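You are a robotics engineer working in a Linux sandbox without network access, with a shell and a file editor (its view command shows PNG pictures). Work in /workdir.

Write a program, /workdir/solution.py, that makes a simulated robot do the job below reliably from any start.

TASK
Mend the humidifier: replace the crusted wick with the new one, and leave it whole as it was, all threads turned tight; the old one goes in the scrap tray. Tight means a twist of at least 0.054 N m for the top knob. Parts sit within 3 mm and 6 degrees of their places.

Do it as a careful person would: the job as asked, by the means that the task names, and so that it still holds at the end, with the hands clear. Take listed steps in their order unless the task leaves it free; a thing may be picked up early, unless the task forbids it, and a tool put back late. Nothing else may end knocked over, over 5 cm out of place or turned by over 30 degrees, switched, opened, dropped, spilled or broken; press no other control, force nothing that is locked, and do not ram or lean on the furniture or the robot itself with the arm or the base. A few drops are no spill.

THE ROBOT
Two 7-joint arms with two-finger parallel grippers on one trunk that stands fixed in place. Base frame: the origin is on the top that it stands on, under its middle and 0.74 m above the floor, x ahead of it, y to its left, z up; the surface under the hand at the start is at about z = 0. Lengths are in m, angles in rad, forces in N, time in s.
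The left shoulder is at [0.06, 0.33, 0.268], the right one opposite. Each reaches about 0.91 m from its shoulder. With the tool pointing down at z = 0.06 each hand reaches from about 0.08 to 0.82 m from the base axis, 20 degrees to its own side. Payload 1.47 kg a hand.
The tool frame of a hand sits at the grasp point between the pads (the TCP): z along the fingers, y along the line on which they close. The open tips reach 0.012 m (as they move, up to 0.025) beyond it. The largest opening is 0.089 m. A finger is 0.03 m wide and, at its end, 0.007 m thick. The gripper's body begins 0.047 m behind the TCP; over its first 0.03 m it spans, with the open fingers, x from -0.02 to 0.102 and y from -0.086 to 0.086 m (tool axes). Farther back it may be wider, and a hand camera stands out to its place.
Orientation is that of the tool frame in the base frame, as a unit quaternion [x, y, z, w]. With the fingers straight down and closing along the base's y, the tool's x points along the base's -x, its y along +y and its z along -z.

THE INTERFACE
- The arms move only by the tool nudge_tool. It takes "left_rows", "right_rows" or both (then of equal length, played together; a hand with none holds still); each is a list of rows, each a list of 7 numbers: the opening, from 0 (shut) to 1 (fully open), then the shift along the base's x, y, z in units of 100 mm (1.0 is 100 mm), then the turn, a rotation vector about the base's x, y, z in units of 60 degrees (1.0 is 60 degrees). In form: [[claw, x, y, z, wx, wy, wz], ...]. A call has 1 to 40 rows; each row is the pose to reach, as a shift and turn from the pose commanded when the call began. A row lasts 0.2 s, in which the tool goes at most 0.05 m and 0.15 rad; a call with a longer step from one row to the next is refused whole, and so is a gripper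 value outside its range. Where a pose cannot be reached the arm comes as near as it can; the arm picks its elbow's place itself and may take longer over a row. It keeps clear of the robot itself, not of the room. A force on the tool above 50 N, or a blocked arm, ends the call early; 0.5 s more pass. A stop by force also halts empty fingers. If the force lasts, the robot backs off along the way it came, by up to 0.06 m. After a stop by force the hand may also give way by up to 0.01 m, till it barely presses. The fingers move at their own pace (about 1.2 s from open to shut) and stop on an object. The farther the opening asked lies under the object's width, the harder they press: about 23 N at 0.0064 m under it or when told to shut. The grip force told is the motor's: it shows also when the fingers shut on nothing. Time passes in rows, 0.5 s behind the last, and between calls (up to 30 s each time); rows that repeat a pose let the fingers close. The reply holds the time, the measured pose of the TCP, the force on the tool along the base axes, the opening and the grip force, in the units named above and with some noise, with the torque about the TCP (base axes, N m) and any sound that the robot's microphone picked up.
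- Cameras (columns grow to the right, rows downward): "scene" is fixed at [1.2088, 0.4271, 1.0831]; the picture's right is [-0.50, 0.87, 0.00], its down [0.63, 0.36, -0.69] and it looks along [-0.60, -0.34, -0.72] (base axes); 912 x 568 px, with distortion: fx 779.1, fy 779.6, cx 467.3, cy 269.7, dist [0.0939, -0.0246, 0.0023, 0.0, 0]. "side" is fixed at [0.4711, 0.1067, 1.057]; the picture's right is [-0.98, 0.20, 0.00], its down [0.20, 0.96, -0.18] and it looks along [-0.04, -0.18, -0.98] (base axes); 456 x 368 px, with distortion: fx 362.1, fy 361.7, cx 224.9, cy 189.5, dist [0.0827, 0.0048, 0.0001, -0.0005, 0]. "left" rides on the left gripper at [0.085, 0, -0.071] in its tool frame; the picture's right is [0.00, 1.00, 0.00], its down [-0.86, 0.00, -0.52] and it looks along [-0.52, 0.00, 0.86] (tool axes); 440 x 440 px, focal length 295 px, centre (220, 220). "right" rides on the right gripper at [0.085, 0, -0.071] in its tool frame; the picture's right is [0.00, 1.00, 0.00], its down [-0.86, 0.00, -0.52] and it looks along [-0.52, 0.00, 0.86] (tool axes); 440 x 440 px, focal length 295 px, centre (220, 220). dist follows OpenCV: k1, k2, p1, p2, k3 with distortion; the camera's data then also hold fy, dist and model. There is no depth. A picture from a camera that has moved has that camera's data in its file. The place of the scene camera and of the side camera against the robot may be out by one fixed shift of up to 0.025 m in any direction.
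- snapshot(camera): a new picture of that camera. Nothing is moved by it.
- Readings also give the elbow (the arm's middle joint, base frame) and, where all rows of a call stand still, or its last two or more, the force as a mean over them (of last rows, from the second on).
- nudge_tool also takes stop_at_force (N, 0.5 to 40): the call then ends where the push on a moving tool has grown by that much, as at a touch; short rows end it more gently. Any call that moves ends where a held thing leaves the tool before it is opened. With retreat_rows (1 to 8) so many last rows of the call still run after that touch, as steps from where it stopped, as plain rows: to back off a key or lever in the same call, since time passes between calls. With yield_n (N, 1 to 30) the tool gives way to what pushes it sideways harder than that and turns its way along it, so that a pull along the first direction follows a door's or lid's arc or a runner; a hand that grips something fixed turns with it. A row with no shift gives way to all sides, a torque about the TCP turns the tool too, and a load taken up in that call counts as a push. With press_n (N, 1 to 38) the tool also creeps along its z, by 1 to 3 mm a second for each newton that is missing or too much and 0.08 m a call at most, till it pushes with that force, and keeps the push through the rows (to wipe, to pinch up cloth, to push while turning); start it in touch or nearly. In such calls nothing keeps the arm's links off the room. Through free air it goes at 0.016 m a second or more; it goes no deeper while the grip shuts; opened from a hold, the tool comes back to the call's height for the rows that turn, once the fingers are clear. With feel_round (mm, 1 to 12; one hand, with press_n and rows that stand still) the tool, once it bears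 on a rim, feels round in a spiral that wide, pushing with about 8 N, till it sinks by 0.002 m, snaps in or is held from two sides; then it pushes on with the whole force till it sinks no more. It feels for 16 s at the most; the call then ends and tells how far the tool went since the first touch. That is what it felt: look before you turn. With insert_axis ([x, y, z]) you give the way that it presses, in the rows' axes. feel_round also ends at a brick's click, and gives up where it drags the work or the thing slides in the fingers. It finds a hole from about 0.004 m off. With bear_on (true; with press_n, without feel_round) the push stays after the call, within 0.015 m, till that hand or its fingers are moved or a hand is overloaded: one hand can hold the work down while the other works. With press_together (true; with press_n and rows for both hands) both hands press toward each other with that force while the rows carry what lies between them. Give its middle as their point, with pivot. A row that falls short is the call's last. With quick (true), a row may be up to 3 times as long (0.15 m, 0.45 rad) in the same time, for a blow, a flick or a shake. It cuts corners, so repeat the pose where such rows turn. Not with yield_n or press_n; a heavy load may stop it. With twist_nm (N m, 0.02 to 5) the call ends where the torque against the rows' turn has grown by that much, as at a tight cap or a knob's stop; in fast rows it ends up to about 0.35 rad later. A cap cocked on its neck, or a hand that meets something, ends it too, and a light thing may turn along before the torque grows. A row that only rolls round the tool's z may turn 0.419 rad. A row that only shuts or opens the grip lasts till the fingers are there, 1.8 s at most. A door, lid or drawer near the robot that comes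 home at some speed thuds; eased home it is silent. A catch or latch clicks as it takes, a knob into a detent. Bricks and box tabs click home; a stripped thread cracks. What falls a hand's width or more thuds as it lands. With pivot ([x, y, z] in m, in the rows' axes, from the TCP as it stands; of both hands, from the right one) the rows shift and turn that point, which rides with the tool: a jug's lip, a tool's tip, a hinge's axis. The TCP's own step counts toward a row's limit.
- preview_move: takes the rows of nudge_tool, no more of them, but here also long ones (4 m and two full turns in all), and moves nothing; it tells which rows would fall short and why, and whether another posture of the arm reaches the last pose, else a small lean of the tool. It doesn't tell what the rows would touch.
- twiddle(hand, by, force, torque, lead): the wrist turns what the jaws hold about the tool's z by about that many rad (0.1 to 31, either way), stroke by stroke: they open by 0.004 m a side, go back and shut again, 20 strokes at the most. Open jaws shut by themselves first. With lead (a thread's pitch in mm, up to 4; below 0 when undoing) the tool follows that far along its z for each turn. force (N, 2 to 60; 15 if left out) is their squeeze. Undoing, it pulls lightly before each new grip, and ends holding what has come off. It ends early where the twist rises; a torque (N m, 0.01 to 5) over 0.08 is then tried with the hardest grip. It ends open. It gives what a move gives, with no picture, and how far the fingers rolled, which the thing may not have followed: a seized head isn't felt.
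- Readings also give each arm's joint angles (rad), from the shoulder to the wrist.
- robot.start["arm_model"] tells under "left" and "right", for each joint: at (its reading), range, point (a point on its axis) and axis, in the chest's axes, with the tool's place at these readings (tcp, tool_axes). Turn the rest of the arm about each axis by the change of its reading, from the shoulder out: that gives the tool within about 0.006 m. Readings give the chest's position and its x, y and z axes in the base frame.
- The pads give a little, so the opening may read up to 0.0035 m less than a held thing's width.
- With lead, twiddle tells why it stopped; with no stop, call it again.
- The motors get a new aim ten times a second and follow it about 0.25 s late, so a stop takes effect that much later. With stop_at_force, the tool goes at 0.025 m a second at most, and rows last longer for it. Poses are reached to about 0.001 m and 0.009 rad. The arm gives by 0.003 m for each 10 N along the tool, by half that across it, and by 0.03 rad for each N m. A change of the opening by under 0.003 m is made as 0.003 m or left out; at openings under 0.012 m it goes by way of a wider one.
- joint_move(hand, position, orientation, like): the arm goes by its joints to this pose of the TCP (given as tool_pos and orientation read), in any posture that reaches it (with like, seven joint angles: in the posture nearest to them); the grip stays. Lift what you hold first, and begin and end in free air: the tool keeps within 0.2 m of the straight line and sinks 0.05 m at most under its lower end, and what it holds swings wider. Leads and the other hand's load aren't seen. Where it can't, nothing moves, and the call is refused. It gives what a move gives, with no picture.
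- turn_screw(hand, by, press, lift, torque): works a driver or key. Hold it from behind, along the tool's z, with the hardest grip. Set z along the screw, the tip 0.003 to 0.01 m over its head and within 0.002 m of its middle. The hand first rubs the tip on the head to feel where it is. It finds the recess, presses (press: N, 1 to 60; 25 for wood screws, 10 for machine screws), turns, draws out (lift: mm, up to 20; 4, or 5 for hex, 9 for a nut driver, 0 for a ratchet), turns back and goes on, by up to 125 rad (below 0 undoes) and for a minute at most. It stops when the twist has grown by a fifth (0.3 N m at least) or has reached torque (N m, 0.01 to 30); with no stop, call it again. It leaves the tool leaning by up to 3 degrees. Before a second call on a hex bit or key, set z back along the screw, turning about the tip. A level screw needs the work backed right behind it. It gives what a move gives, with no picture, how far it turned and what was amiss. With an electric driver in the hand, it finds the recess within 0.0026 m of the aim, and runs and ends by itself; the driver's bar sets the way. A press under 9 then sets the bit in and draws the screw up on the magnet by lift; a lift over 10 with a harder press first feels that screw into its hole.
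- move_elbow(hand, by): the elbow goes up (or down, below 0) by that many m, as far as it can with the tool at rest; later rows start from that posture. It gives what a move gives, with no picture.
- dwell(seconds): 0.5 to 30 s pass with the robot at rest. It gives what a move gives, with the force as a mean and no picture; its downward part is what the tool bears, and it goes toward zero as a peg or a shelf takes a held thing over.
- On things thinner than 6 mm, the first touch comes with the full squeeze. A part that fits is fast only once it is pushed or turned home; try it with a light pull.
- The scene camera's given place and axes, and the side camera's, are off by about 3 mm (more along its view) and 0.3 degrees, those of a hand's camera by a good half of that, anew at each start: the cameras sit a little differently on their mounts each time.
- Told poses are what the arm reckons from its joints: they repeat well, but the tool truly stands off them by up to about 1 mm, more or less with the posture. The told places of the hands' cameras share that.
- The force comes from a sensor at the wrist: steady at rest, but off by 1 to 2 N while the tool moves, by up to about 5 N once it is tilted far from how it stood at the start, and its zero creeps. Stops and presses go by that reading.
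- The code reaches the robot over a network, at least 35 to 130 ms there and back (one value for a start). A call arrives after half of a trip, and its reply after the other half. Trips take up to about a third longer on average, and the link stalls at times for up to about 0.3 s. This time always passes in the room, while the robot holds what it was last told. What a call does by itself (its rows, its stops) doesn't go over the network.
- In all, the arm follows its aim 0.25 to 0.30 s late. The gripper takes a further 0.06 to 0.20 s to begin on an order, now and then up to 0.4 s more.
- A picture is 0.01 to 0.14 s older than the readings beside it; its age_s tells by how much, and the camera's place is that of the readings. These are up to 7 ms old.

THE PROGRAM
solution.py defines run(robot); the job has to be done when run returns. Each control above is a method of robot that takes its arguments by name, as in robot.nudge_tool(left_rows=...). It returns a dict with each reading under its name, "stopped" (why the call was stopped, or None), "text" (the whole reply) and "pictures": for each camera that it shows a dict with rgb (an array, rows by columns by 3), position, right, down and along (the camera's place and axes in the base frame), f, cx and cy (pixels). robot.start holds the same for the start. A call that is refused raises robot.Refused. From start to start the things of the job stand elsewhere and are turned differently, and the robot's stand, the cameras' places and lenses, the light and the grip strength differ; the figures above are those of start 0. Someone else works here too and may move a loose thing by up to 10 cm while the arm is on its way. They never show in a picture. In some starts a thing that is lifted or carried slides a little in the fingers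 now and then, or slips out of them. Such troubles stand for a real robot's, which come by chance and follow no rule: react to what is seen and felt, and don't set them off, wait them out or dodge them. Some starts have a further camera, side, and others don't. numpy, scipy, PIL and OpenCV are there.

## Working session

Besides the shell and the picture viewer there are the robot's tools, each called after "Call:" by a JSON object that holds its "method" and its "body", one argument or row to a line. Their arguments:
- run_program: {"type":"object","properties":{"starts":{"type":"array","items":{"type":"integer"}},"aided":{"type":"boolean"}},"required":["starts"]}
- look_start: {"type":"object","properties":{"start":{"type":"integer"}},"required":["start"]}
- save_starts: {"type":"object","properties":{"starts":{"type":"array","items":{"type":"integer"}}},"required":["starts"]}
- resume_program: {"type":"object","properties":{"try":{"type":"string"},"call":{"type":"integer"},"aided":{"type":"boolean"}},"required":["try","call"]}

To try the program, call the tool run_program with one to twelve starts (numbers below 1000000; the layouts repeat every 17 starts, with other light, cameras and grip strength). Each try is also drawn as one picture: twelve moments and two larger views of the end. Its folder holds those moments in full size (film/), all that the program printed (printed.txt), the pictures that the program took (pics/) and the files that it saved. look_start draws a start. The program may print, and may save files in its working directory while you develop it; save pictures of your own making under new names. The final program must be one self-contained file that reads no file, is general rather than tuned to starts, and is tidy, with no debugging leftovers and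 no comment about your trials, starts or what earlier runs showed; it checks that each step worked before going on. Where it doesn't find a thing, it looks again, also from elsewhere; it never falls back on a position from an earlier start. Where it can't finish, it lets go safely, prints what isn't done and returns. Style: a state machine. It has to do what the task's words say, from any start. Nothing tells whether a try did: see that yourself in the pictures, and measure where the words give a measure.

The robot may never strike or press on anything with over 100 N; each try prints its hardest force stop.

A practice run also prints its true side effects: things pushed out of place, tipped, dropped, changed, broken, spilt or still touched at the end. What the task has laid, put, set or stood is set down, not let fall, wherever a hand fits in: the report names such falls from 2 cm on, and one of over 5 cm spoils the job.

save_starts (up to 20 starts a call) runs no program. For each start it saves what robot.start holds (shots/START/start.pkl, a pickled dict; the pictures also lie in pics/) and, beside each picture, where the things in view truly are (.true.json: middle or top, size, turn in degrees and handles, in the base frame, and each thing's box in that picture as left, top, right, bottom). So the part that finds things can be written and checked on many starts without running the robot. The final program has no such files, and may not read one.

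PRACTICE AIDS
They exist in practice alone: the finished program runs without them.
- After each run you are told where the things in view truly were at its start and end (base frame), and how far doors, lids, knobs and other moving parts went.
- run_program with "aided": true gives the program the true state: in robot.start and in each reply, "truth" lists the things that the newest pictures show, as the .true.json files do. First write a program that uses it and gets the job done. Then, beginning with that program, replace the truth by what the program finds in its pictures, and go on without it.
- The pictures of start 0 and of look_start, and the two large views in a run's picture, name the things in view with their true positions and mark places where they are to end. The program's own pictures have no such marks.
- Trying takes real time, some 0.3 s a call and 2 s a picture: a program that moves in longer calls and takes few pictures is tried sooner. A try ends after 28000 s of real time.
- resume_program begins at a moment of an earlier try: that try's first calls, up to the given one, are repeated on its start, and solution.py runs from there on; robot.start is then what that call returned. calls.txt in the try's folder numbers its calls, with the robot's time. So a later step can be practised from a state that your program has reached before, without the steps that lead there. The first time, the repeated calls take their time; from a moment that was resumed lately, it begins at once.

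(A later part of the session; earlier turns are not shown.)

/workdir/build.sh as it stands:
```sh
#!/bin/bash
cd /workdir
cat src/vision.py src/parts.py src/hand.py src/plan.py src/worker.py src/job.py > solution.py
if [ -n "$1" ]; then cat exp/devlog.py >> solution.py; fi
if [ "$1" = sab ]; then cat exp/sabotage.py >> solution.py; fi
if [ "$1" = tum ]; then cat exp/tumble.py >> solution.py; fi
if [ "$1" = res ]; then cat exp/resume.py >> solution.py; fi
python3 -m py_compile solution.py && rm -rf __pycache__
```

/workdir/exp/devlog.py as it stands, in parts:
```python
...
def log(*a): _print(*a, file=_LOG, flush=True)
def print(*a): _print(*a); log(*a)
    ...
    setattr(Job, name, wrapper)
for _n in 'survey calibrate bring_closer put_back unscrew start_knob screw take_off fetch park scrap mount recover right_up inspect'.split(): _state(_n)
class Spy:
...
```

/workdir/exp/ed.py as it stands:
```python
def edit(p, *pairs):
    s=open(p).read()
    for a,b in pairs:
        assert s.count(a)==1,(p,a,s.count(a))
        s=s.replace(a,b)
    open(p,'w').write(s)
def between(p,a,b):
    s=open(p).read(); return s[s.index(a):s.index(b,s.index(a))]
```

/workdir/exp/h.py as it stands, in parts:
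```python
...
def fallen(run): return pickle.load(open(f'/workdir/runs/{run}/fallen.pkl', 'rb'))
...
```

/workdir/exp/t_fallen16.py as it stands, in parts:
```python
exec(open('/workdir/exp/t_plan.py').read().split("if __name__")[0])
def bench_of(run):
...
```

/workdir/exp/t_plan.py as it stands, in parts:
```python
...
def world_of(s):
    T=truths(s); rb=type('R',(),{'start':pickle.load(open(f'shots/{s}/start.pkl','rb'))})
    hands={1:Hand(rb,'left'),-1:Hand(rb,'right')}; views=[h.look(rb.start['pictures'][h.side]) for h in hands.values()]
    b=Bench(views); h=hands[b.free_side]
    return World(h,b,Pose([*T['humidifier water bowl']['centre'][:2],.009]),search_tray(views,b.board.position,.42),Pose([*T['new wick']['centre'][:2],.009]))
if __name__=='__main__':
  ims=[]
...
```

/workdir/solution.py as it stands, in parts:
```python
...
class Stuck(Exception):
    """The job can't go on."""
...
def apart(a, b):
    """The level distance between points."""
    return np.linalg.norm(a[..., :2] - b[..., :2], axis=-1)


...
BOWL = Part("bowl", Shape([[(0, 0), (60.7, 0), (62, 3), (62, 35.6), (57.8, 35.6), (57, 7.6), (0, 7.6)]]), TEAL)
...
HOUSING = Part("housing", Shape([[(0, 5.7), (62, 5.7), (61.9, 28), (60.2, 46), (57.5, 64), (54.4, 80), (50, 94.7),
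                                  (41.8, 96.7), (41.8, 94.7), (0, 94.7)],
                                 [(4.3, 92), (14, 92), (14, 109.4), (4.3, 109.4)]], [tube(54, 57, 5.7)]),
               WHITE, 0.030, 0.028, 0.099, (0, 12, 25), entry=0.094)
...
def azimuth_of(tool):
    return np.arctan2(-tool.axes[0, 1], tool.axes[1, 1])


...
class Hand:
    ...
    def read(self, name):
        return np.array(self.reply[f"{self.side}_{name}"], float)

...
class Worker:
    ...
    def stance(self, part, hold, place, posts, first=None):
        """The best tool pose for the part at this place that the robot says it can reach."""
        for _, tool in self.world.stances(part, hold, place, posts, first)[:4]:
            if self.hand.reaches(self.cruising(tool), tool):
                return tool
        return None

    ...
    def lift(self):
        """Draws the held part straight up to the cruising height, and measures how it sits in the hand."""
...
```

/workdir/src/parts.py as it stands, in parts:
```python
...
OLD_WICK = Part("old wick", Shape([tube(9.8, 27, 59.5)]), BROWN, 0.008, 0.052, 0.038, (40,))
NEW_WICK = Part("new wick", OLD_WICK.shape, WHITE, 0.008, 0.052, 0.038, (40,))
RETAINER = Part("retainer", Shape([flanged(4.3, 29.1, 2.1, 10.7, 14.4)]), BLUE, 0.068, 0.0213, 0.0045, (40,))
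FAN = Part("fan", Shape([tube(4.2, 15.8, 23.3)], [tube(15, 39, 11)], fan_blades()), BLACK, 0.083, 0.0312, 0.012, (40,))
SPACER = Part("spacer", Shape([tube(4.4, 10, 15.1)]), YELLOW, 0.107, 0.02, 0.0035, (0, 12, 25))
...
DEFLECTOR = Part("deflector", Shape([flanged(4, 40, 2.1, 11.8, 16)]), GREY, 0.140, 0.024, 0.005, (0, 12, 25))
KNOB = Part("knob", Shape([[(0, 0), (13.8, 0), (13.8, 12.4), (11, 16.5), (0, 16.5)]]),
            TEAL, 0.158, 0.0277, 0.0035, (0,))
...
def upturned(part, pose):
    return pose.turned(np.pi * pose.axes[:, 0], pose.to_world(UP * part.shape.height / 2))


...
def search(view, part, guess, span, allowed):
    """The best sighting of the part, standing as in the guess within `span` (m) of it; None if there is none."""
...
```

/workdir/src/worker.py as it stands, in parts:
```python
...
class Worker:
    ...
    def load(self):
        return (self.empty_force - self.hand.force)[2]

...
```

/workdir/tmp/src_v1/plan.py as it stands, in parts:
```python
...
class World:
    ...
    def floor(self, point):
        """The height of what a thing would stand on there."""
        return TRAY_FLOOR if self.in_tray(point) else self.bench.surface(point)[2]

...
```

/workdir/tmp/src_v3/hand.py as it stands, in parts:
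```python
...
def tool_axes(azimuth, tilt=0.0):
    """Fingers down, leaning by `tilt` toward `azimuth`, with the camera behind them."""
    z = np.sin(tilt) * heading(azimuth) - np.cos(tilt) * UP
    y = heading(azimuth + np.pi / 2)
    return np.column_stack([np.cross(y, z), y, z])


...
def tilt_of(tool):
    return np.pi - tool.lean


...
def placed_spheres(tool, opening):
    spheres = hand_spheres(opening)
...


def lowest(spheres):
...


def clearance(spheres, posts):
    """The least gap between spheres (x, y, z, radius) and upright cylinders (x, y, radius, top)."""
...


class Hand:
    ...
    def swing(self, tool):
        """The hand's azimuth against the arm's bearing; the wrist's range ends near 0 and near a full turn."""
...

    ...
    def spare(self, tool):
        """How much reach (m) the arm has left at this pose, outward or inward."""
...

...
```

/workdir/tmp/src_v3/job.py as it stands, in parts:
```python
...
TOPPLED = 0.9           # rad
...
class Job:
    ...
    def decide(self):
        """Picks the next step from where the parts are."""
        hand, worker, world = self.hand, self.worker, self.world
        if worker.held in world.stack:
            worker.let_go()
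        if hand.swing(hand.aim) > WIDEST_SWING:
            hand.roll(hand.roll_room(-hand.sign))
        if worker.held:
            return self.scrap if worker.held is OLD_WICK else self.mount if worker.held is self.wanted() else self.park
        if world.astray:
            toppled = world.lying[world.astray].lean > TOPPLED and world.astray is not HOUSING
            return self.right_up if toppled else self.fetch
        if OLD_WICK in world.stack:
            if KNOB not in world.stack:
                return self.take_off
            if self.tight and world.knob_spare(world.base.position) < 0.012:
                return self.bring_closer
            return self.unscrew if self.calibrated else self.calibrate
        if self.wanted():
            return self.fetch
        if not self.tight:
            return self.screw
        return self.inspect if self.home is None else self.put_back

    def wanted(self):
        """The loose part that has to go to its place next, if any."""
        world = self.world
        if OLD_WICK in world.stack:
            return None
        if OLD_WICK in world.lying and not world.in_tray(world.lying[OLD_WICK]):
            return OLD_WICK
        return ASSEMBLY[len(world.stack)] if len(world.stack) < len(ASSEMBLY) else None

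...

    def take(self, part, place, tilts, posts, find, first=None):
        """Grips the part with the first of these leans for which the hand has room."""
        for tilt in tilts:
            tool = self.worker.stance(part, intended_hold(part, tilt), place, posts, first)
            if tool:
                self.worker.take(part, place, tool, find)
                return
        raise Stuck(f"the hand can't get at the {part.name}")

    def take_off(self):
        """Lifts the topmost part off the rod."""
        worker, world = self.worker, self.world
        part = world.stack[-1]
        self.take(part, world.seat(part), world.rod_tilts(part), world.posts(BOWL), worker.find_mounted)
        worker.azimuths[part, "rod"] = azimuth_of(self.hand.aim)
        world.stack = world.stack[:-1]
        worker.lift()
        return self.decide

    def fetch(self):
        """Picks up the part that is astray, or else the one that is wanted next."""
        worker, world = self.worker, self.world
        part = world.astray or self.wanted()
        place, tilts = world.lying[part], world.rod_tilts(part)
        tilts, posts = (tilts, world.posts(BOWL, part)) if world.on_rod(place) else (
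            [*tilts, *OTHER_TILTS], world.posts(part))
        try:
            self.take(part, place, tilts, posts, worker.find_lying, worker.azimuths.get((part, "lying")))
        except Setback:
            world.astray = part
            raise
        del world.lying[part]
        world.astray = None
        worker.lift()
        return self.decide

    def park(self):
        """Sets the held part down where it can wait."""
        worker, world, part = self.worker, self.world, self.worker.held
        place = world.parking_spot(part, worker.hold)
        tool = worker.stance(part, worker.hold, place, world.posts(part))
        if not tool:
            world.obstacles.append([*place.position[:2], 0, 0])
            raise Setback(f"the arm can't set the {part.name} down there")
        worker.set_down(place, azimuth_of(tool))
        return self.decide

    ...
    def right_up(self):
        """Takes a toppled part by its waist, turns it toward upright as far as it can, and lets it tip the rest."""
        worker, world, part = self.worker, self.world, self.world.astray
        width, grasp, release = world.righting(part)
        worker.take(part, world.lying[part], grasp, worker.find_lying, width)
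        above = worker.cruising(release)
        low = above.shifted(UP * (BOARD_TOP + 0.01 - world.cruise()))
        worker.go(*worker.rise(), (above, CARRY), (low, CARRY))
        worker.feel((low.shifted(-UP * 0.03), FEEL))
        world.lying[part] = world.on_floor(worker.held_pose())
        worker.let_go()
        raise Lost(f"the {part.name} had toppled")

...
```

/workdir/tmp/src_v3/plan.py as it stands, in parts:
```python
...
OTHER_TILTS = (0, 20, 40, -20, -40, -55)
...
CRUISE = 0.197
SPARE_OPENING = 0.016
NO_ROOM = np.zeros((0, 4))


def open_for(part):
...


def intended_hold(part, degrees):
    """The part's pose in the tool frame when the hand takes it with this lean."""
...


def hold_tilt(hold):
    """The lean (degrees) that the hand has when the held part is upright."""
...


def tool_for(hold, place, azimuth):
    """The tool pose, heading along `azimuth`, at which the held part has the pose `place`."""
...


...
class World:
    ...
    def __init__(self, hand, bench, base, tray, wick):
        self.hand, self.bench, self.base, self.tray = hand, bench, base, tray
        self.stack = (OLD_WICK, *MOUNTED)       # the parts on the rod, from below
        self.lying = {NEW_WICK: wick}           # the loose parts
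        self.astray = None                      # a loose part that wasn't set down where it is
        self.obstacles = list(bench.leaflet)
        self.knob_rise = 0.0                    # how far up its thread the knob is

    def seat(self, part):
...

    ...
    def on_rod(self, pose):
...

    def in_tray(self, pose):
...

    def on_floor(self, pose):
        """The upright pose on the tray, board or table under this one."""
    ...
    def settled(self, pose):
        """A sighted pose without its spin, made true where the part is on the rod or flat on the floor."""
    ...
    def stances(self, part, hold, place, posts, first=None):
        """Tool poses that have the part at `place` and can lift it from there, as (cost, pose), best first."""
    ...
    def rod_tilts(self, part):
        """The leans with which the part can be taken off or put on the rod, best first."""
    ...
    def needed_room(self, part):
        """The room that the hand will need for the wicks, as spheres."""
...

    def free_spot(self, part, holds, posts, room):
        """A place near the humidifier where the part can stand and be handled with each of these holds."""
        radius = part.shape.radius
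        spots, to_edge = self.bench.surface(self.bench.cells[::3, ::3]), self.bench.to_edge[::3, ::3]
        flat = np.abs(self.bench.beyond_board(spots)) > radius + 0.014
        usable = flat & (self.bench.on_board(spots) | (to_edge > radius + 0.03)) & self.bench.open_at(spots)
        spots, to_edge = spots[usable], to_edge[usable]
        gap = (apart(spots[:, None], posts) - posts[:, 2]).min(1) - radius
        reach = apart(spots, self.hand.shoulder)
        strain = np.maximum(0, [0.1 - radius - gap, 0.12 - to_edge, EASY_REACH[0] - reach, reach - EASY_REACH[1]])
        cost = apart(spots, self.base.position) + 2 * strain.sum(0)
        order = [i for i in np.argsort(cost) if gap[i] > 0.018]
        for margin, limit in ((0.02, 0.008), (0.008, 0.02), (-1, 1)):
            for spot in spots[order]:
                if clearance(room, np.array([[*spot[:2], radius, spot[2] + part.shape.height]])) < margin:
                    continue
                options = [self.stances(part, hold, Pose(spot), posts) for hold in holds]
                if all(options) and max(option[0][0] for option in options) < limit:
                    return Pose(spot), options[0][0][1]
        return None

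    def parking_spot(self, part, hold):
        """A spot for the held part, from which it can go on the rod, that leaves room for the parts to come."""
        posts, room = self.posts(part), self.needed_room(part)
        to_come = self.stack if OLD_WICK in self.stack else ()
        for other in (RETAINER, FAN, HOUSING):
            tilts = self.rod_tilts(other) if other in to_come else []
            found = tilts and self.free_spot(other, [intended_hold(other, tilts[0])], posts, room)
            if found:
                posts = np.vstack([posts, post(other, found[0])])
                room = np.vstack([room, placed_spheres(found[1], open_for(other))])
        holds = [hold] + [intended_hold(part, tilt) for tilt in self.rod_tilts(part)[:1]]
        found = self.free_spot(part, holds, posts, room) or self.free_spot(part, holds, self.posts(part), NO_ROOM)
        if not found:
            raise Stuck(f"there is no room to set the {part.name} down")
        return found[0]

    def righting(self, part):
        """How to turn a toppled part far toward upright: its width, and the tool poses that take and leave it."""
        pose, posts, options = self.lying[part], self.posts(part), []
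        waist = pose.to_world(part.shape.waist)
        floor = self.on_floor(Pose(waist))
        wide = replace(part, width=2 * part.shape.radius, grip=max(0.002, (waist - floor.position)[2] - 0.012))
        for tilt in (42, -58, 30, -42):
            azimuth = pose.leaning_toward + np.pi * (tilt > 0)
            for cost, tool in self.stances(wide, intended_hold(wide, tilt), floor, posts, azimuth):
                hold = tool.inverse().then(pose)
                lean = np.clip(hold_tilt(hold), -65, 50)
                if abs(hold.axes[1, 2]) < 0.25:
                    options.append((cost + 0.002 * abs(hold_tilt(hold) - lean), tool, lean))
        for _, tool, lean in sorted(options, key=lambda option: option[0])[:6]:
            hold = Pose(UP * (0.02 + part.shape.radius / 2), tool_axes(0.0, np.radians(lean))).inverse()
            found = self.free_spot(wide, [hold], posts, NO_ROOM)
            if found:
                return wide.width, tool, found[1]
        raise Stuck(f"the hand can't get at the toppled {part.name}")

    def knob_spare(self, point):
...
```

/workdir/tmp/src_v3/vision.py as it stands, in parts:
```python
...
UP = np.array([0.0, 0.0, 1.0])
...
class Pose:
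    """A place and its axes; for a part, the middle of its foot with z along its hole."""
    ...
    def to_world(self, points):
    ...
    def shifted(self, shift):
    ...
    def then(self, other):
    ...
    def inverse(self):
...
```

Call:
{"method": "resume_program", "body": {
  "try": "016_start40",
  "call": 181,
  "aided": true
}}

```text
start 40: the program ran to its end; ended at 294 s after 12 calls; force stops 0; side effects: hu old wick was dropped, not set down; picture: runs/022_start40/film.png
truly, at the start (base frame, m): humidifier water bowl middle [0.432, 0.012, 0.094], turned 9.0 degrees; new wick middle [0.611, 0.187, 0.039], turned 26.0 degrees; wick retainer middle [0.432, 0.012, 0.085], turned 9.0 degrees; fan cartridge middle [0.433, 0.012, 0.104], turned 9.0 degrees; fan spacer middle [0.432, 0.012, 0.124], turned 9.0 degrees; humidifier housing middle [0.432, 0.012, 0.094], turned 9.0 degrees; air deflector middle [0.432, 0.012, 0.157], turned 9.0 degrees; top knob middle [0.432, 0.012, 0.176], turned 9.0 degrees; scrap top [0.63, -0.031, 0.013], turned 2.0 degrees; humidifier leaflet middle [0.401, 0.337, 0.133], turned 0.0 degrees; humidifier project board middle [0.422, 0.047, 0.005], turned 2.0 degrees
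truly, at the end (base frame, m): humidifier water bowl middle [0.434, 0.013, 0.094], turned 9.0 degrees; new wick middle [0.611, 0.187, 0.039], turned 26.0 degrees; wick retainer middle [0.314, 0.115, 0.017], turned 28.0 degrees; fan cartridge middle [0.271, -0.019, 0.021], turned 26.0 degrees; fan spacer middle [0.36, -0.079, 0.017], turned 7.0 degrees; humidifier housing middle [0.435, -0.2, 0.055], turned -14.0 degrees; air deflector middle [0.6, -0.199, 0.009], turned -18.0 degrees; top knob middle [0.54, 0.116, 0.018], turned 12.0 degrees; crusted wick middle [0.483, -0.128, 0.032], turned -123.0 degrees; scrap top [0.633, -0.03, 0.013], turned 2.0 degrees; scrap tray middle [0.633, -0.03, 0.02], turned 2.0 degrees; humidifier project board middle [0.422, 0.047, 0.005], turned 2.0 degrees; humidifier leaflet middle [0.401, 0.337, 0.133], turned 0.0 degrees
   ASTRAY truth old wick {'centre': [0.483, -0.128, 0.032], 'tilt': 101, 'foot_top_z': [0.0, 0.065]} last [545.4 -14.8   9. ]
The job is not done, as the hand can't get at the toppled old wick.
 - the old wick is not in the scrap tray
 - not mounted: new wick, retainer, fan, spacer, housing, deflector, knob
 - the knob is not tight
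END t 294.2 calls 12 cpu 6.241445221
```

Call:
{"method": "resume_program", "body": {
  "try": "016_start43",
  "call": 96,
  "aided": true
}}

```text
start 43: the program ran to its end; ended at 209 s after 40 calls; force stops 0; side effects: none; picture: runs/023_start43/film.png
truly, at the start (base frame, m): humidifier water bowl middle [0.461, 0.1, 0.094], turned -39.0 degrees; new wick middle [0.649, 0.073, 0.039], turned -137.0 degrees; wick retainer middle [0.461, 0.1, 0.085], turned -39.0 degrees; fan cartridge middle [0.461, 0.1, 0.104], turned -39.0 degrees; humidifier housing middle [0.461, 0.1, 0.094], turned -39.0 degrees; air deflector middle [0.461, 0.1, 0.157], turned -39.0 degrees; top knob middle [0.461, 0.1, 0.176], turned -39.0 degrees; scrap top [0.63, -0.062, 0.013], turned 0.0 degrees; humidifier leaflet middle [0.402, 0.329, 0.133], turned -4.0 degrees; humidifier project board middle [0.424, 0.021, 0.005], turned 0.0 degrees
truly, at the end (base frame, m): humidifier water bowl middle [0.461, 0.101, 0.094], turned -39.0 degrees; new wick middle [0.649, 0.073, 0.039], turned -137.0 degrees; wick retainer middle [0.461, 0.101, 0.085], turned -39.0 degrees; fan cartridge middle [0.462, 0.101, 0.104], turned -39.0 degrees; fan spacer middle [0.461, 0.101, 0.124], turned -39.0 degrees; humidifier housing middle [0.466, -0.23, 0.055], turned -74.0 degrees; air deflector middle [0.224, -0.02, 0.018], turned -24.0 degrees; top knob middle [0.33, 0.026, 0.018], turned 179.0 degrees; crusted wick middle [0.461, 0.101, 0.047], turned -39.0 degrees; scrap top [0.63, -0.062, 0.013], turned 0.0 degrees; scrap tray middle [0.63, -0.062, 0.02], turned 0.0 degrees; humidifier project board middle [0.424, 0.021, 0.005], turned 0.0 degrees; humidifier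 leaflet middle [0.402, 0.329, 0.133], turned -4.0 degrees
   ASTRAY truth housing {'centre': [0.485, -0.185, 0.06], 'tilt': 6, 'foot_top_z': [-0.002, 0.122]} last [ 463.4 -147.3    0. ]
Setback: the housing is not in its place.
   ASTRAY truth housing {'centre': [0.485, -0.185, 0.06], 'tilt': 6, 'foot_top_z': [-0.002, 0.122]} last [ 471.2 -171.3    3.9]
RECOVERED
END t 208.7 calls 40 cpu 11.665172549
```

```bash
cd /workdir && python3 - <<'E'
exec(open('exp/ed.py').read())
edit('src/job.py',
("""            toppled = world.lying[world.astray].lean > TOPPLED and world.astray is not HOUSING
            return self.right_up if toppled else self.fetch
""","""            return self.fetch
"""),
(between('src/job.py','    def take(self, part, place, tilts','    def park(self):'),
'''    def take(self, part, place, tilts, posts, find, first=None):
        """Grips the part with the first of these leans for which the hand has room; tells whether there was one."""
        for tilt in tilts:
            tool = self.worker.stance(part, intended_hold(part, tilt), place, posts, first)
            if tool:
                self.worker.take(part, place, tool, find)
                return True
        return False

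    def take_off(self):
        """Lifts the topmost part off the rod."""
        worker, world = self.worker, self.world
        part = world.stack[-1]
        if not self.take(part, world.seat(part), world.rod_tilts(part), world.posts(BOWL), worker.find_mounted):
            raise Stuck(f"the hand can't get at the {part.name}")
        worker.azimuths[part, "rod"] = azimuth_of(self.hand.aim)
        world.stack = world.stack[:-1]
        worker.lift()
        return self.decide

    def pick_up(self, part):
        """Grips and lifts a loose part; tells whether the hand had room for it."""
        worker, world = self.worker, self.world
        place, tilts = world.lying[part], world.rod_tilts(part)
        tilts, posts = (tilts, world.posts(BOWL, part)) if world.on_rod(place) else (
            [*tilts, *OTHER_TILTS], world.posts(part))
        if not self.take(part, place, tilts, posts, worker.find_lying, worker.azimuths.get((part, "lying"))):
            return False
        del world.lying[part]
        if world.astray is part:
            world.astray = None
        worker.lift()
        return True

    def fetch(self):
        """Picks up the part that is astray, or else the one that is wanted next."""
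        world = self.world
        part = world.astray = world.astray or self.wanted()
        if world.lying[part].lean > TOPPLED and part is not HOUSING:
            return self.right_up
        return self.decide if self.pick_up(part) else self.make_room

    def make_room(self):
        """Takes away a neighbour of the part that the hand can't get at."""
        if any(self.pick_up(part) for part in self.world.neighbours()):
            return self.decide
        raise Stuck(f"the hand can't get at the {self.world.astray.name}")

'''),
("""        width, grasp, release = world.righting(part)
""","""        plan = world.righting(part)
        if not plan:
            return self.make_room
        width, grasp, release = plan
"""))
edit('src/plan.py',
("""        raise Stuck(f"the hand can't get at the toppled {part.name}")
""","""        return None
"""),
("""        self.astray = None                      # a loose part that wasn't set down where it is
""","""        self.astray = None                      # the loose part that has to be picked up before all else
"""),
("""SPARE_OPENING = 0.016
""","""SPARE_OPENING = 0.016
HAND_ROOM = 0.08
"""),
("""    def free_spot(self""",'''    def neighbours(self):
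        """The loose parts that may keep the hand from the one that is astray, the worst first."""
        gaps = {part: apart(pose.position, self.lying[self.astray].position) - part.shape.radius - part.shape.height
                for part, pose in self.lying.items() if part is not self.astray and not self.in_tray(pose)}
        return sorted((part for part in gaps if gaps[part] < HAND_ROOM), key=gaps.get)

    def free_spot(self'''),
("""        posts, room = self.posts(part), self.needed_room(part)
        to_come""","""        taken = self.posts(part)
        if self.astray:
            taken = np.vstack([taken, [*self.lying[self.astray].position[:2], part.shape.height + HAND_ROOM, -1]])
        posts, room = taken, self.needed_room(part)
        to_come"""),
("self.free_spot(part, holds, self.posts(part), NO_ROOM)","self.free_spot(part, holds, taken, NO_ROOM)"))
edit('exp/devlog.py',("mount recover right_up inspect'","mount recover right_up make_room inspect'"))
E
./build.sh; awk 'length>120' solution.py; ./build.sh res
```

```text
(no output)
```

Call:
{"method": "resume_program", "body": {
  "try": "016_start46",
  "call": 186,
  "aided": true
}}

```text
start 46: the program ran to its end; ended at 346 s after 55 calls; force stops 0; side effects: none; picture: runs/024_start46/film.png
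truly, at the start (base frame, m): humidifier water bowl middle [0.603, -0.065, 0.094], turned -152.0 degrees; new wick middle [0.555, 0.064, 0.039], turned 109.0 degrees; wick retainer middle [0.603, -0.065, 0.085], turned -152.0 degrees; fan cartridge middle [0.602, -0.066, 0.104], turned -152.0 degrees; humidifier housing middle [0.603, -0.065, 0.094], turned -152.0 degrees; air deflector middle [0.603, -0.065, 0.157], turned -152.0 degrees; top knob middle [0.603, -0.065, 0.176], turned -152.0 degrees; scrap top [0.39, 0.093, 0.013], turned -178.0 degrees; scrap tray middle [0.39, 0.093, 0.02], turned -178.0 degrees; humidifier leaflet middle [0.576, -0.287, 0.133], turned 177.0 degrees; humidifier project board middle [0.598, 0.016, 0.005], turned -178.0 degrees
truly, at the end (base frame, m): humidifier water bowl middle [0.565, -0.067, 0.094], turned -153.0 degrees; new wick middle [0.685, 0.128, 0.039], turned 114.0 degrees; wick retainer middle [0.565, -0.067, 0.085], turned -153.0 degrees; fan cartridge middle [0.584, 0.047, 0.021], turned -20.0 degrees; humidifier housing middle [0.735, 0.295, 0.055], turned -124.0 degrees; air deflector middle [0.465, 0.25, 0.009], turned -134.0 degrees; top knob middle [0.27, -0.109, 0.009], turned 117.0 degrees; crusted wick middle [0.565, -0.067, 0.047], turned -153.0 degrees; scrap top [0.39, 0.093, 0.013], turned -178.0 degrees; humidifier project board middle [0.598, 0.016, 0.005], turned -178.0 degrees; scrap tray middle [0.39, 0.093, 0.02], turned -178.0 degrees; humidifier leaflet middle [0.576, -0.287, 0.133], turned 177.0 degrees
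   ASTRAY truth fan {'centre': [0.584, 0.047, 0.021], 'tilt': 180, 'foot_top_z': [0.009, 0.033]} last [584.8  94.3   9. ]
Setback: the new wick is not in its place.
   ASTRAY truth new wick {'centre': [0.522, 0.086, 0.039], 'tilt': 0, 'foot_top_z': [0.009, 0.069]} last [557.4  64.    9. ]
RECOVERED
END t 345.8 calls 55 cpu 17.919757592
```

Call:
{"method": "resume_program", "body": {
  "try": "016_start38",
  "call": 174,
  "aided": true
}}

```text
start 38: the program ran to its end; ended at 327 s after 42 calls; force stops 0; side effects: none; picture: runs/025_start38/film.png
truly, at the start (base frame, m): humidifier water bowl middle [0.621, -0.083, 0.094], turned 167.0 degrees; new wick middle [0.496, 0.05, 0.039], turned 94.0 degrees; fan cartridge middle [0.62, -0.082, 0.104], turned 167.0 degrees; humidifier housing middle [0.621, -0.083, 0.094], turned 167.0 degrees; air deflector middle [0.621, -0.083, 0.157], turned 167.0 degrees; top knob middle [0.621, -0.083, 0.176], turned 167.0 degrees; scrap top [0.336, 0.082, 0.013], turned 180.0 degrees; humidifier leaflet middle [0.581, -0.288, 0.133], turned 178.0 degrees; scrap tray middle [0.336, 0.082, 0.02], turned 180.0 degrees; humidifier project board middle [0.541, -0.004, 0.005], turned 180.0 degrees
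truly, at the end (base frame, m): humidifier water bowl middle [0.583, -0.054, 0.094], turned 168.0 degrees; new wick middle [0.343, 0.204, 0.03], turned 115.0 degrees; wick retainer middle [0.583, -0.053, 0.085], turned 168.0 degrees; fan cartridge middle [0.582, -0.053, 0.104], turned 168.0 degrees; fan spacer middle [0.571, 0.05, 0.019], turned -145.0 degrees; humidifier housing middle [0.54, 0.325, 0.055], turned -150.0 degrees; air deflector middle [0.45, 0.235, 0.009], turned -167.0 degrees; top knob middle [0.45, -0.005, 0.018], turned 112.0 degrees; crusted wick middle [0.583, -0.054, 0.047], turned 168.0 degrees; scrap top [0.336, 0.082, 0.013], turned 180.0 degrees; scrap tray middle [0.336, 0.082, 0.02], turned 180.0 degrees; humidifier project board middle [0.541, -0.004, 0.005], turned 180.0 degrees
   ASTRAY truth spacer {'centre': [0.571, 0.05, 0.019], 'tilt': 90, 'foot_top_z': [0.005, 0.033]} last [539.5 114.6   9. ]
The job is not done, as the hand can't get at the spacer.
 - the old wick is not in the scrap tray
 - not mounted: new wick, spacer, housing, deflector, knob
 - the knob is not tight
 - the humidifier is not back in its place
END t 327.2 calls 42 cpu 24.310498786
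```

Call:
{"method": "resume_program", "body": {
  "try": "016_start40",
  "call": 181,
  "aided": true
}}

```text
start 40: the program ran to its end; ended at 397 s after 76 calls; force stops 0; side effects: none; picture: runs/026_start40/film.png
truly, at the start (base frame, m): humidifier water bowl middle [0.432, 0.012, 0.094], turned 9.0 degrees; new wick middle [0.611, 0.187, 0.039], turned 26.0 degrees; wick retainer middle [0.432, 0.012, 0.085], turned 9.0 degrees; fan cartridge middle [0.433, 0.012, 0.104], turned 9.0 degrees; fan spacer middle [0.432, 0.012, 0.124], turned 9.0 degrees; humidifier housing middle [0.432, 0.012, 0.094], turned 9.0 degrees; air deflector middle [0.432, 0.012, 0.157], turned 9.0 degrees; top knob middle [0.432, 0.012, 0.176], turned 9.0 degrees; scrap top [0.63, -0.031, 0.013], turned 2.0 degrees; humidifier leaflet middle [0.401, 0.337, 0.133], turned 0.0 degrees; humidifier project board middle [0.422, 0.047, 0.005], turned 2.0 degrees
truly, at the end (base frame, m): humidifier water bowl middle [0.434, 0.013, 0.094], turned 9.0 degrees; new wick middle [0.611, 0.187, 0.039], turned 26.0 degrees; wick retainer middle [0.314, 0.115, 0.017], turned 28.0 degrees; fan cartridge middle [0.271, -0.019, 0.021], turned 26.0 degrees; fan spacer middle [0.36, -0.079, 0.017], turned 7.0 degrees; humidifier housing middle [0.209, 0.086, 0.064], turned 37.0 degrees; air deflector middle [0.6, -0.199, 0.009], turned -18.0 degrees; top knob middle [0.54, 0.116, 0.018], turned 12.0 degrees; crusted wick middle [0.634, -0.028, 0.043], turned 120.0 degrees; scrap top [0.633, -0.03, 0.013], turned 2.0 degrees; scrap tray middle [0.633, -0.03, 0.02], turned 2.0 degrees; humidifier project board middle [0.422, 0.047, 0.005], turned 2.0 degrees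; humidifier leaflet middle [0.401, 0.337, 0.133], turned 0.0 degrees
   ASTRAY truth old wick {'centre': [0.483, -0.128, 0.032], 'tilt': 101, 'foot_top_z': [0.0, 0.065]} last [545.4 -14.8   9. ]
Setback: the old wick is not in its place.
   ASTRAY truth old wick {'centre': [0.37, -0.296, 0.027], 'tilt': 90, 'foot_top_z': [-0.007, 0.061]} last [ 508.7 -145.    25.6]
Setback: the old wick had toppled.
   ASTRAY truth old wick {'centre': [0.421, -0.16, 0.03], 'tilt': 180, 'foot_top_z': [0.0, 0.06]} last [ 421.9 -161.1    0. ]
RECOVERED
END t 397.4 calls 76 cpu 21.534887097
```

```bash
cd /workdir && cat > tmp/t1.py <<'E'
exec(open('/workdir/exp/t_plan.py').read().split("if __name__")[0])
w=world_of(4); c=fallen('025_start38')[0]; pose=Pose(*c['out']); part=SPACER
if pose.axes[:,2]@(w.hand.shoulder+UP-pose.position)<0: pose=upturned(part,pose)
w.base=Pose([.583,-.054,.009]); w.stack=(OLD_WICK,RETAINER,FAN)
w.lying={NEW_WICK:Pose([.343,.204,0]),HOUSING:Pose([.54,.325,0]),DEFLECTOR:Pose([.45,.235,0]),KNOB:Pose([.45,-.005,.009]),SPACER:w.settled(pose)}
pose=w.lying[part]; print(pose.position*1000,np.degrees([pose.lean,pose.leaning_toward]))
posts=w.posts(part); waist = pose.to_world(part.shape.waist); floor=w.on_floor(Pose(waist))
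wide = replace(part, width=2 * part.shape.radius, grip=max(0.002, (waist - floor.position)[2] - 0.012))
for tilt in (42,-58,30,-42,0):
  for flip in (0,1):
    az = pose.leaning_toward + np.pi * ((tilt > 0)^flip)
    tool=tool_for(intended_hold(wide,tilt),floor,az); sp=placed_spheres(tool,open_for(wide))
    print(tilt,flip,'swing %.0f spare %.3f %.3f gap %.3f low %.4f'%(np.degrees(w.hand.swing(tool)),w.hand.spare(tool),w.hand.spare(tool.shifted(UP*.19)),clearance(sp,posts),lowest(sp)), hold_tilt(tool.inverse().then(pose)))
print(w.righting(part))
E
python3 tmp/t1.py
```

```text
[575.6  43.7  18.8] [ 94.  125.6]
42 0 swing 334 spare 0.218 0.224 gap 0.019 low 0.0144 -52.009670142642165
42 1 swing 155 spare -0.045 -0.071 gap -0.038 low 0.0144 136.0096701426422
-58 0 swing 154 spare 0.203 0.182 gap -0.032 low 0.0140 36.009670142642165
-58 1 swing 335 spare -0.105 -0.118 gap -0.038 low 0.0140 -152.00967014264216
30 0 swing 334 spare 0.237 0.214 gap 0.018 low 0.0142 -64.00967014264216
30 1 swing 155 spare 0.005 -0.029 gap -0.027 low 0.0142 124.00967014264216
-42 0 swing 154 spare 0.218 0.224 gap 0.019 low 0.0144 52.009670142642165
-42 1 swing 335 spare -0.045 -0.071 gap -0.038 low 0.0144 -136.0096701426422
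0 0 swing 154 spare 0.133 0.093 gap -0.018 low 0.0117 94.00967014264216
0 1 swing 334 spare 0.133 0.093 gap 0.017 low 0.0117 -94.00967014264216
None
```

```bash
cd /workdir && sed -i 's/np.clip(hold_tilt(hold), -65, 50)/np.clip(hold_tilt(hold), -65, 42)/' src/plan.py && python3 tmp/t1.py | tail -1; cat exp/t_push.py
```

```text
None
import sys; sys.path.insert(0,'exp')
src=open('exp/t_plan.py').read().split("if __name__")[0]; exec(src)
FAIL=[]; rng=np.random.default_rng(0); tot=bad=0
for s in range(17):
    w=world_of(s); h=w.hand
    if w.knob_spare(w.base.position)<0.012: w.base=Pose(w.work_spot())
    out='%d'%s
    for part in MOUNTED[::-1]:
        tl=w.rod_tilts(part); hold=intended_hold(part,tl[0]); w.stack=w.stack[:-1]
        w.lying[part]=w.parking_spot(part,hold)
    w.stack=(); w.lying[OLD_WICK]=Pose(w.tray.position)
    for part in ASSEMBLY:
        home=w.lying[part]; n=b=o=0
        for a in np.arange(12)*np.pi/6:
          for d in (0.06,0.1):
            p=w.on_floor(home.shifted(d*heading(a))); posts=w.posts(part)
            if (apart(p.position,posts)-posts[:,2]).min()-part.shape.radius<0.005: continue
            n+=1; w.lying[part]=p
            rt=w.rod_tilts(part); ok=[t for t in [*rt,*OTHER_TILTS] if w.stances(part,intended_hold(part,t),p,posts)]
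            if not ok:
                b+=1; g=apart(p.position,posts)-posts[:,2]-part.shape.radius; k=np.argsort(g)[:12]; FAIL.append((s,part.name,round(apart(p.position,h.shoulder),2),round(apart(p.position,w.base.position),3),sorted({(round(g[i],3),round(posts[i,3],2)) for i in k})[:3]))
            elif ok[0] not in rt: o+=1
        out+=' | %s r%.2f %d/%d/%d'%(part.name[:3],apart(home.position,h.shoulder),b,o,n); tot+=n; bad+=b
        del w.lying[part]; w.stack+=(part,)
    print(out)
print(bad,tot)
for f in FAIL: print(*[str(x).replace("np.float64","") for x in f])
```

```bash
cd /workdir && cat >> tmp/t1.py <<'E'
az=pose.leaning_toward
st=w.stances(wide,intended_hold(wide,-42),floor,posts,az); print([(round(c,3),round(np.degrees(w.hand.swing(t)))) for c,t in st])
tool=tool_for(intended_hold(wide,-42),floor,az); print(tool.axes[2,1],tilt_of(tool),w.hand.spare(tool.shifted(UP * (CRUISE - floor.position[2]))))
for lean in (42,35):
    hold = Pose(UP * (0.02 + part.shape.radius / 2), tool_axes(0.0, np.radians(lean))).inverse()
    print(lean,lowest(placed_spheres(hold.inverse(),open_for(wide))), w.free_spot(wide,[hold],posts,NO_ROOM))
E
python3 tmp/t1.py | tail -4
```

```text
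[(np.float64(-0.014), 154), (np.float64(0.019), 104), (np.float64(0.019), 87), (np.float64(0.02), 71), (np.float64(0.021), 150), (np.float64(0.031), 124), (np.float64(0.031), 175)]
0.0 0.7330382858376181 0.22341317818679793
42 -0.0001787137613250842 None
35 -0.0007260616178723653 None
```

```bash
cd /workdir && sed -i 's|hold = Pose(UP \* (0.02 + part.shape.radius / 2), tool_axes|hold = Pose(UP * (0.028 + part.shape.radius / 3), tool_axes|' src/plan.py && python3 tmp/t1.py | sed -n 12p; OMP_NUM_THREADS=1 python3 exp/t_push.py | cut -c1-200
```

```text
(np.float64(0.02), <__main__.Pose object at 0x7f69eb198770>, <__main__.Pose object at 0x7f69eb198a70>)
0 | new r0.53 0/0/22 | ret r0.55 0/0/17 | fan r0.46 0/2/17 | spa r0.65 2/0/17 | hou r0.62 0/0/12 | def r0.58 0/0/24 | kno r0.67 1/12/19
1 | new r0.50 0/0/12 | ret r0.67 0/0/16 | fan r0.58 0/7/14 | spa r0.65 0/4/19 | hou r0.40 0/0/17 | def r0.68 0/0/24 | kno r0.57 0/2/17
2 | new r0.72 0/0/18 | ret r0.34 0/1/20 | fan r0.61 0/0/14 | spa r0.56 1/0/18 | hou r0.47 0/0/16 | def r0.35 0/0/24 | kno r0.53 0/4/19
3 | new r0.56 0/0/21 | ret r0.56 0/0/8 | fan r0.53 0/3/18 | spa r0.65 1/0/16 | hou r0.35 0/0/21 | def r0.67 0/1/24 | kno r0.49 1/2/18
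4 | new r0.52 0/0/8 | ret r0.57 0/0/11 | fan r0.55 0/2/17 | spa r0.51 0/0/18 | hou r0.67 0/2/15 | def r0.39 0/0/18 | kno r0.52 0/2/24
5 | new r0.62 0/0/10 | ret r0.55 0/0/13 | fan r0.55 0/0/12 | spa r0.55 2/2/20 | hou r0.37 0/0/16 | def r0.67 0/0/20 | kno r0.66 1/13/23
6 | new r0.76 0/0/12 | ret r0.38 0/1/19 | fan r0.54 0/0/13 | spa r0.46 0/1/14 | hou r0.53 0/0/17 | def r0.37 0/0/18 | kno r0.64 2/7/17
7 | new r0.55 0/0/16 | ret r0.70 0/6/22 | fan r0.38 0/0/16 | spa r0.60 0/0/21 | hou r0.45 0/0/24 | def r0.64 0/0/24 | kno r0.58 2/6/21
8 | new r0.55 0/0/16 | ret r0.59 0/4/11 | fan r0.55 0/0/10 | spa r0.67 0/3/23 | hou r0.51 0/0/20 | def r0.67 0/0/24 | kno r0.49 0/3/17
9 | new r0.71 0/2/16 | ret r0.42 0/0/20 | fan r0.51 0/0/14 | spa r0.49 0/1/18 | hou r0.42 0/0/18 | def r0.57 0/0/16 | kno r0.52 0/6/16
10 | new r0.69 0/0/16 | ret r0.33 0/0/19 | fan r0.53 0/0/11 | spa r0.57 0/2/18 | hou r0.46 0/0/13 | def r0.35 0/0/24 | kno r0.61 1/8/21
11 | new r0.56 0/0/13 | ret r0.49 0/4/22 | fan r0.68 0/0/11 | spa r0.65 0/4/17 | hou r0.33 0/0/24 | def r0.66 0/0/24 | kno r0.59 0/4/14
12 | new r0.56 0/0/10 | ret r0.53 0/0/13 | fan r0.72 0/2/21 | spa r0.65 2/3/20 | hou r0.48 0/0/10 | def r0.35 0/0/23 | kno r0.60 0/2/24
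13 | new r0.46 0/0/11 | ret r0.55 0/3/11 | fan r0.45 0/0/20 | spa r0.49 1/2/19 | hou r0.61 0/0/19 | def r0.65 0/0/20 | kno r0.68 0/13/24
14 | new r0.46 0/0/6 | ret r0.54 0/0/18 | fan r0.71 0/3/19 | spa r0.54 0/4/16 | hou r0.48 0/0/20 | def r0.66 0/0/21 | kno r0.62 0/7/24
15 | new r0.62 0/0/5 | ret r0.63 0/5/14 | fan r0.45 0/0/20 | spa r0.55 0/0/21 | hou r0.67 0/2/24 | def r0.54 0/0/17 | kno r0.54 0/5/18
16 | new r0.57 0/0/15 | ret r0.49 0/0/15 | fan r0.54 0/1/15 | spa r0.53 1/2/19 | hou r0.35 0/0/17 | def r0.67 0/0/19 | kno r0.66 0/12/24
18 2079
0 spacer 0.7 0.18 [((0.023), (0.12)), ((0.108), (0.04)), ((0.131), (0.12))]
0 spacer 0.62 0.094 [((0.015), (0.12)), ((0.022), (0.04)), ((0.045), (0.12))]
0 knob 0.63 0.102 [((0.026), (0.04)), ((0.026), (0.15)), ((0.048), (0.17))]
2 spacer 0.51 0.079 [((0.007), (0.04)), ((0.03), (0.12)), ((0.04), (0.09))]
3 spacer 0.7 0.111 [((0.039), (0.04)), ((0.062), (0.12)), ((0.072), (0.09))]
3 knob 0.53 0.084 [((0.008), (0.04)), ((0.008), (0.15)), ((0.014), (0.03))]
5 spacer 0.5 0.147 [((0.005), (0.03)), ((0.017), (0.03)), ((0.059), (0.07))]
5 spacer 0.6 0.078 [((0.006), (0.04)), ((0.029), (0.12)), ((0.039), (0.09))]
5 knob 0.7 0.094 [((0.019), (0.04)), ((0.019), (0.15)), ((0.041), (0.17))]
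6 knob 0.59 0.082 [((0.006), (0.04)), ((0.006), (0.15)), ((0.028), (0.17))]
6 knob 0.6 0.097 [((0.021), (0.04)), ((0.021), (0.15)), ((0.043), (0.17))]
7 knob 0.59 0.086 [((0.01), (0.04)), ((0.01), (0.15)), ((0.032), (0.17))]
7 knob 0.51 0.084 [((0.008), (0.04)), ((0.008), (0.15)), ((0.018), (0.03))]
10 knob 0.54 0.101 [((0.02), (0.03)), ((0.025), (0.04)), ((0.025), (0.15))]
12 spacer 0.62 0.078 [((0.006), (0.04)), ((0.029), (0.12)), ((0.039), (0.09))]
12 spacer 0.68 0.085 [((0.013), (0.04)), ((0.036), (0.12)), ((0.046), (0.09))]
13 spacer 0.58 0.077 [((0.005), (0.04)), ((0.028), (0.12)), ((0.038), (0.09))]
16 spacer 0.61 0.077 [((0.005), (0.04)), ((0.028), (0.12)), ((0.038), (0.09))]
```

```bash
cd /workdir && cat > exp/twist.py <<'E'
import glob,re,sys
for pat in sys.argv[1:]:
  for f in sorted(glob.glob(f'runs/{pat}/log.txt')):
    L=open(f).read().split('\n'); idx=[i for i,l in enumerate(L) if 'stroke<tighten' in l]
    if not idx: continue
    last=idx[-1]; i=last
    while 'tighten' in L[i]: i-=1
    g=lambda l:(re.search(r'Tz(\S+)',l)[1],re.search(r'az(\S+)',l)[1],'T' if 'STOP' in l else '')
    print(f.split('/')[1],'idle',g(L[i])[0],' '.join('%s@%s%s'%g(l) for l in L[i+1:last+1]),'| after',g(L[last+1])[0])
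E
python3 exp/twist.py '015_*' '017_*'
```

```text
(no output)
```

```bash
cd /workdir && grep -n "tighten\|roll<" runs/017_start0/log.txt | tail -12 | cut -c1-220; sed -i "s/if 'stroke<tighten' in l/if 'roll<stroke' in l/; s/while 'tighten' in L\[i\]/while 'roll<stroke' in L[i]/" exp/twist.py;  python3 exp/twist.py '015_*' '017_*'
```

```text
463:   372 t553.3 l n13 p[479.8   5.5 196.8] miss[ 0.4  1.  -3.5] az-86 sw312 ti0 F[ 0.3  0.1 -0.4] Tz0.00 o36.3 el542  [roll<grip_knob]
468:   376 t559.8 l n12 p[478.6   3.7 199.5] miss[-1.3 -0.7  0. ] az4 sw42 ti0 F[-2.  -0.5  4.7] Tz0.01 o26.7 el539 press,twist [roll<stroke]
469:   377 t563.8 l n13 p[480.1   5.3 196.6] miss[ 0.2  0.9 -2.9] az-86 sw312 ti0 F[ 0.4 -0.2  0.1] Tz-0.01 o36.3 el542  [roll<grip_knob]
474:   381 t569.9 l n12 p[478.6   3.7 197.8] miss[-1.  -0.6 -0.5] az4 sw42 ti0 F[-1.6 -0.3  5. ] Tz0.00 o26.7 el539 press,twist [roll<stroke]
475:   382 t573.9 l n13 p[479.1   4.6 194.2] miss[-0.5  0.3 -4.1] az-87 sw311 ti0 F[ 0.3 -0.1  0.1] Tz-0.01 o36.3 el542  [roll<grip_knob]
480:   386 t580.0 l n12 p[478.5   3.9 197.6] miss[-1.  -0.2  0.4] az4 sw42 ti0 F[-1.1 -0.4  4.8] Tz0.00 o27.3 el539 press,twist [roll<stroke]
481:   387 t584.2 l n13 p[479.    4.7 194.5] miss[-0.5  0.6 -2.7] az-87 sw311 ti0 F[ 0.5 -0.1  0.1] Tz-0.01 o36.3 el542  [roll<grip_knob]
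486:   391 t590.4 l n12 p[478.5   3.8 196.8] miss[-0.8 -0.2  0.3] az4 sw42 ti0 F[-0.1  0.1  4.8] Tz-0.01 o26.7 el539 press,twist [roll<stroke]
487:   392 t594.5 l n13 p[478.5   4.6 193.8] miss[-0.8  0.6 -2.7] az-86 sw312 ti0 F[0.2 0.  0.2] Tz-0.01 o36.3 el542  [roll<grip_knob]
492:   396 t607.6 l n39 p[478.    3.4 196. ] miss[-1.  -0.7  0.5] az17 sw55 ti0 F[0.6 0.9 0.6] Tz-0.08 o27.3 el540 press,twist STOP:stopped in row 39 (left hand): the torque grew by the amount asked; the commanded pose i
493:   397 t608.6 l n2 p[478.    3.4 196. ] miss[0. 0. 0.] az12 sw50 ti0 F[-2.3  2.7  7.1] Tz0.04 o26.7 el539 press [roll<stroke]
494:   398 t609.6 l n2 p[478.    3.5 196. ] miss[0.  0.1 0. ] az6 sw44 ti0 F[-2.   2.5  5.7] Tz0.10 o26.7 el539 press [roll<stroke]
015_start18 idle 0.00 -0.06@-144T 0.08@-149 | after -0.01
015_start19 idle 0.01 -0.05@144T 0.09@139 | after 0.02
015_start21 idle 0.00 -0.08@-157T 0.08@-162 | after -0.01
015_start27 idle -0.03 -0.08@128T 0.04@123 0.07@117 | after -0.03
015_start28 idle -0.01 -0.01@-151T 0.09@-156 | after 0.00
015_start29 idle -0.02 -0.07@-155T 0.07@-161 | after -0.02
015_start30 idle 0.01 -0.08@-148T 0.11@-153 | after -0.01
015_start31 idle 0.03 -0.05@-109T 0.10@-115 0.11@-120 | after 0.02
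015_start32 idle -0.01 -0.08@-157T 0.08@-162 | after -0.01
015_start33 idle -0.02 -0.07@-131T 0.07@-136 | after 0.00
015_start34 idle 0.02 -0.03@-94T 0.10@-99 | after 0.01
015_start35 idle 0.00 0.00@-81 | after 0.00
017_start0 idle 0.00 -0.08@17T 0.04@12 0.10@6 | after -0.01
017_start1 idle 0.01 -0.06@-144T 0.09@-149 | after -0.01
017_start10 idle -0.02 -0.06@143T 0.06@138 | after -0.01
017_start11 idle 0.01 0.00@-80 | after 0.00
017_start2 idle -0.01 -0.02@5 | after -0.01
017_start3 idle 0.00 -0.06@-125T 0.08@-130 | after 0.00
017_start4 idle -0.01 -0.07@-156T 0.08@-161 | after 0.00
017_start5 idle 0.00 -0.05@-153T 0.08@-158 | after 0.00
017_start6 idle -0.01 -0.06@-3T 0.09@-8 | after 0.00
017_start7 idle 0.01 -0.01@-88 | after 0.01
017_start8 idle -0.01 -0.06@-159T 0.08@-164 | after -0.01
017_start9 idle -0.03 -0.08@-23T 0.04@-29 0.05@-34 | after -0.03
```

```bash
cd /workdir && python3 -c "
import pickle
s=pickle.load(open('shots/3/start.pkl','rb')); print(list(s))"; ./build.sh dev; rm -rf tmp/src_v3; cp -r src tmp/src_v3
```

```text
['stopped', 'text', 'time_s', 'left_tool_pos', 'left_orientation', 'left_wrist_force', 'left_wrist_torque', 'left_opening', 'left_grip_force', 'left_joint angles', 'left_elbow', 'right_tool_pos', 'right_orientation', 'right_wrist_force', 'right_wrist_torque', 'right_opening', 'right_grip_force', 'right_joint angles', 'right_elbow', 'chest position', 'chest axes', 'pictures', 'arm_model']
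```

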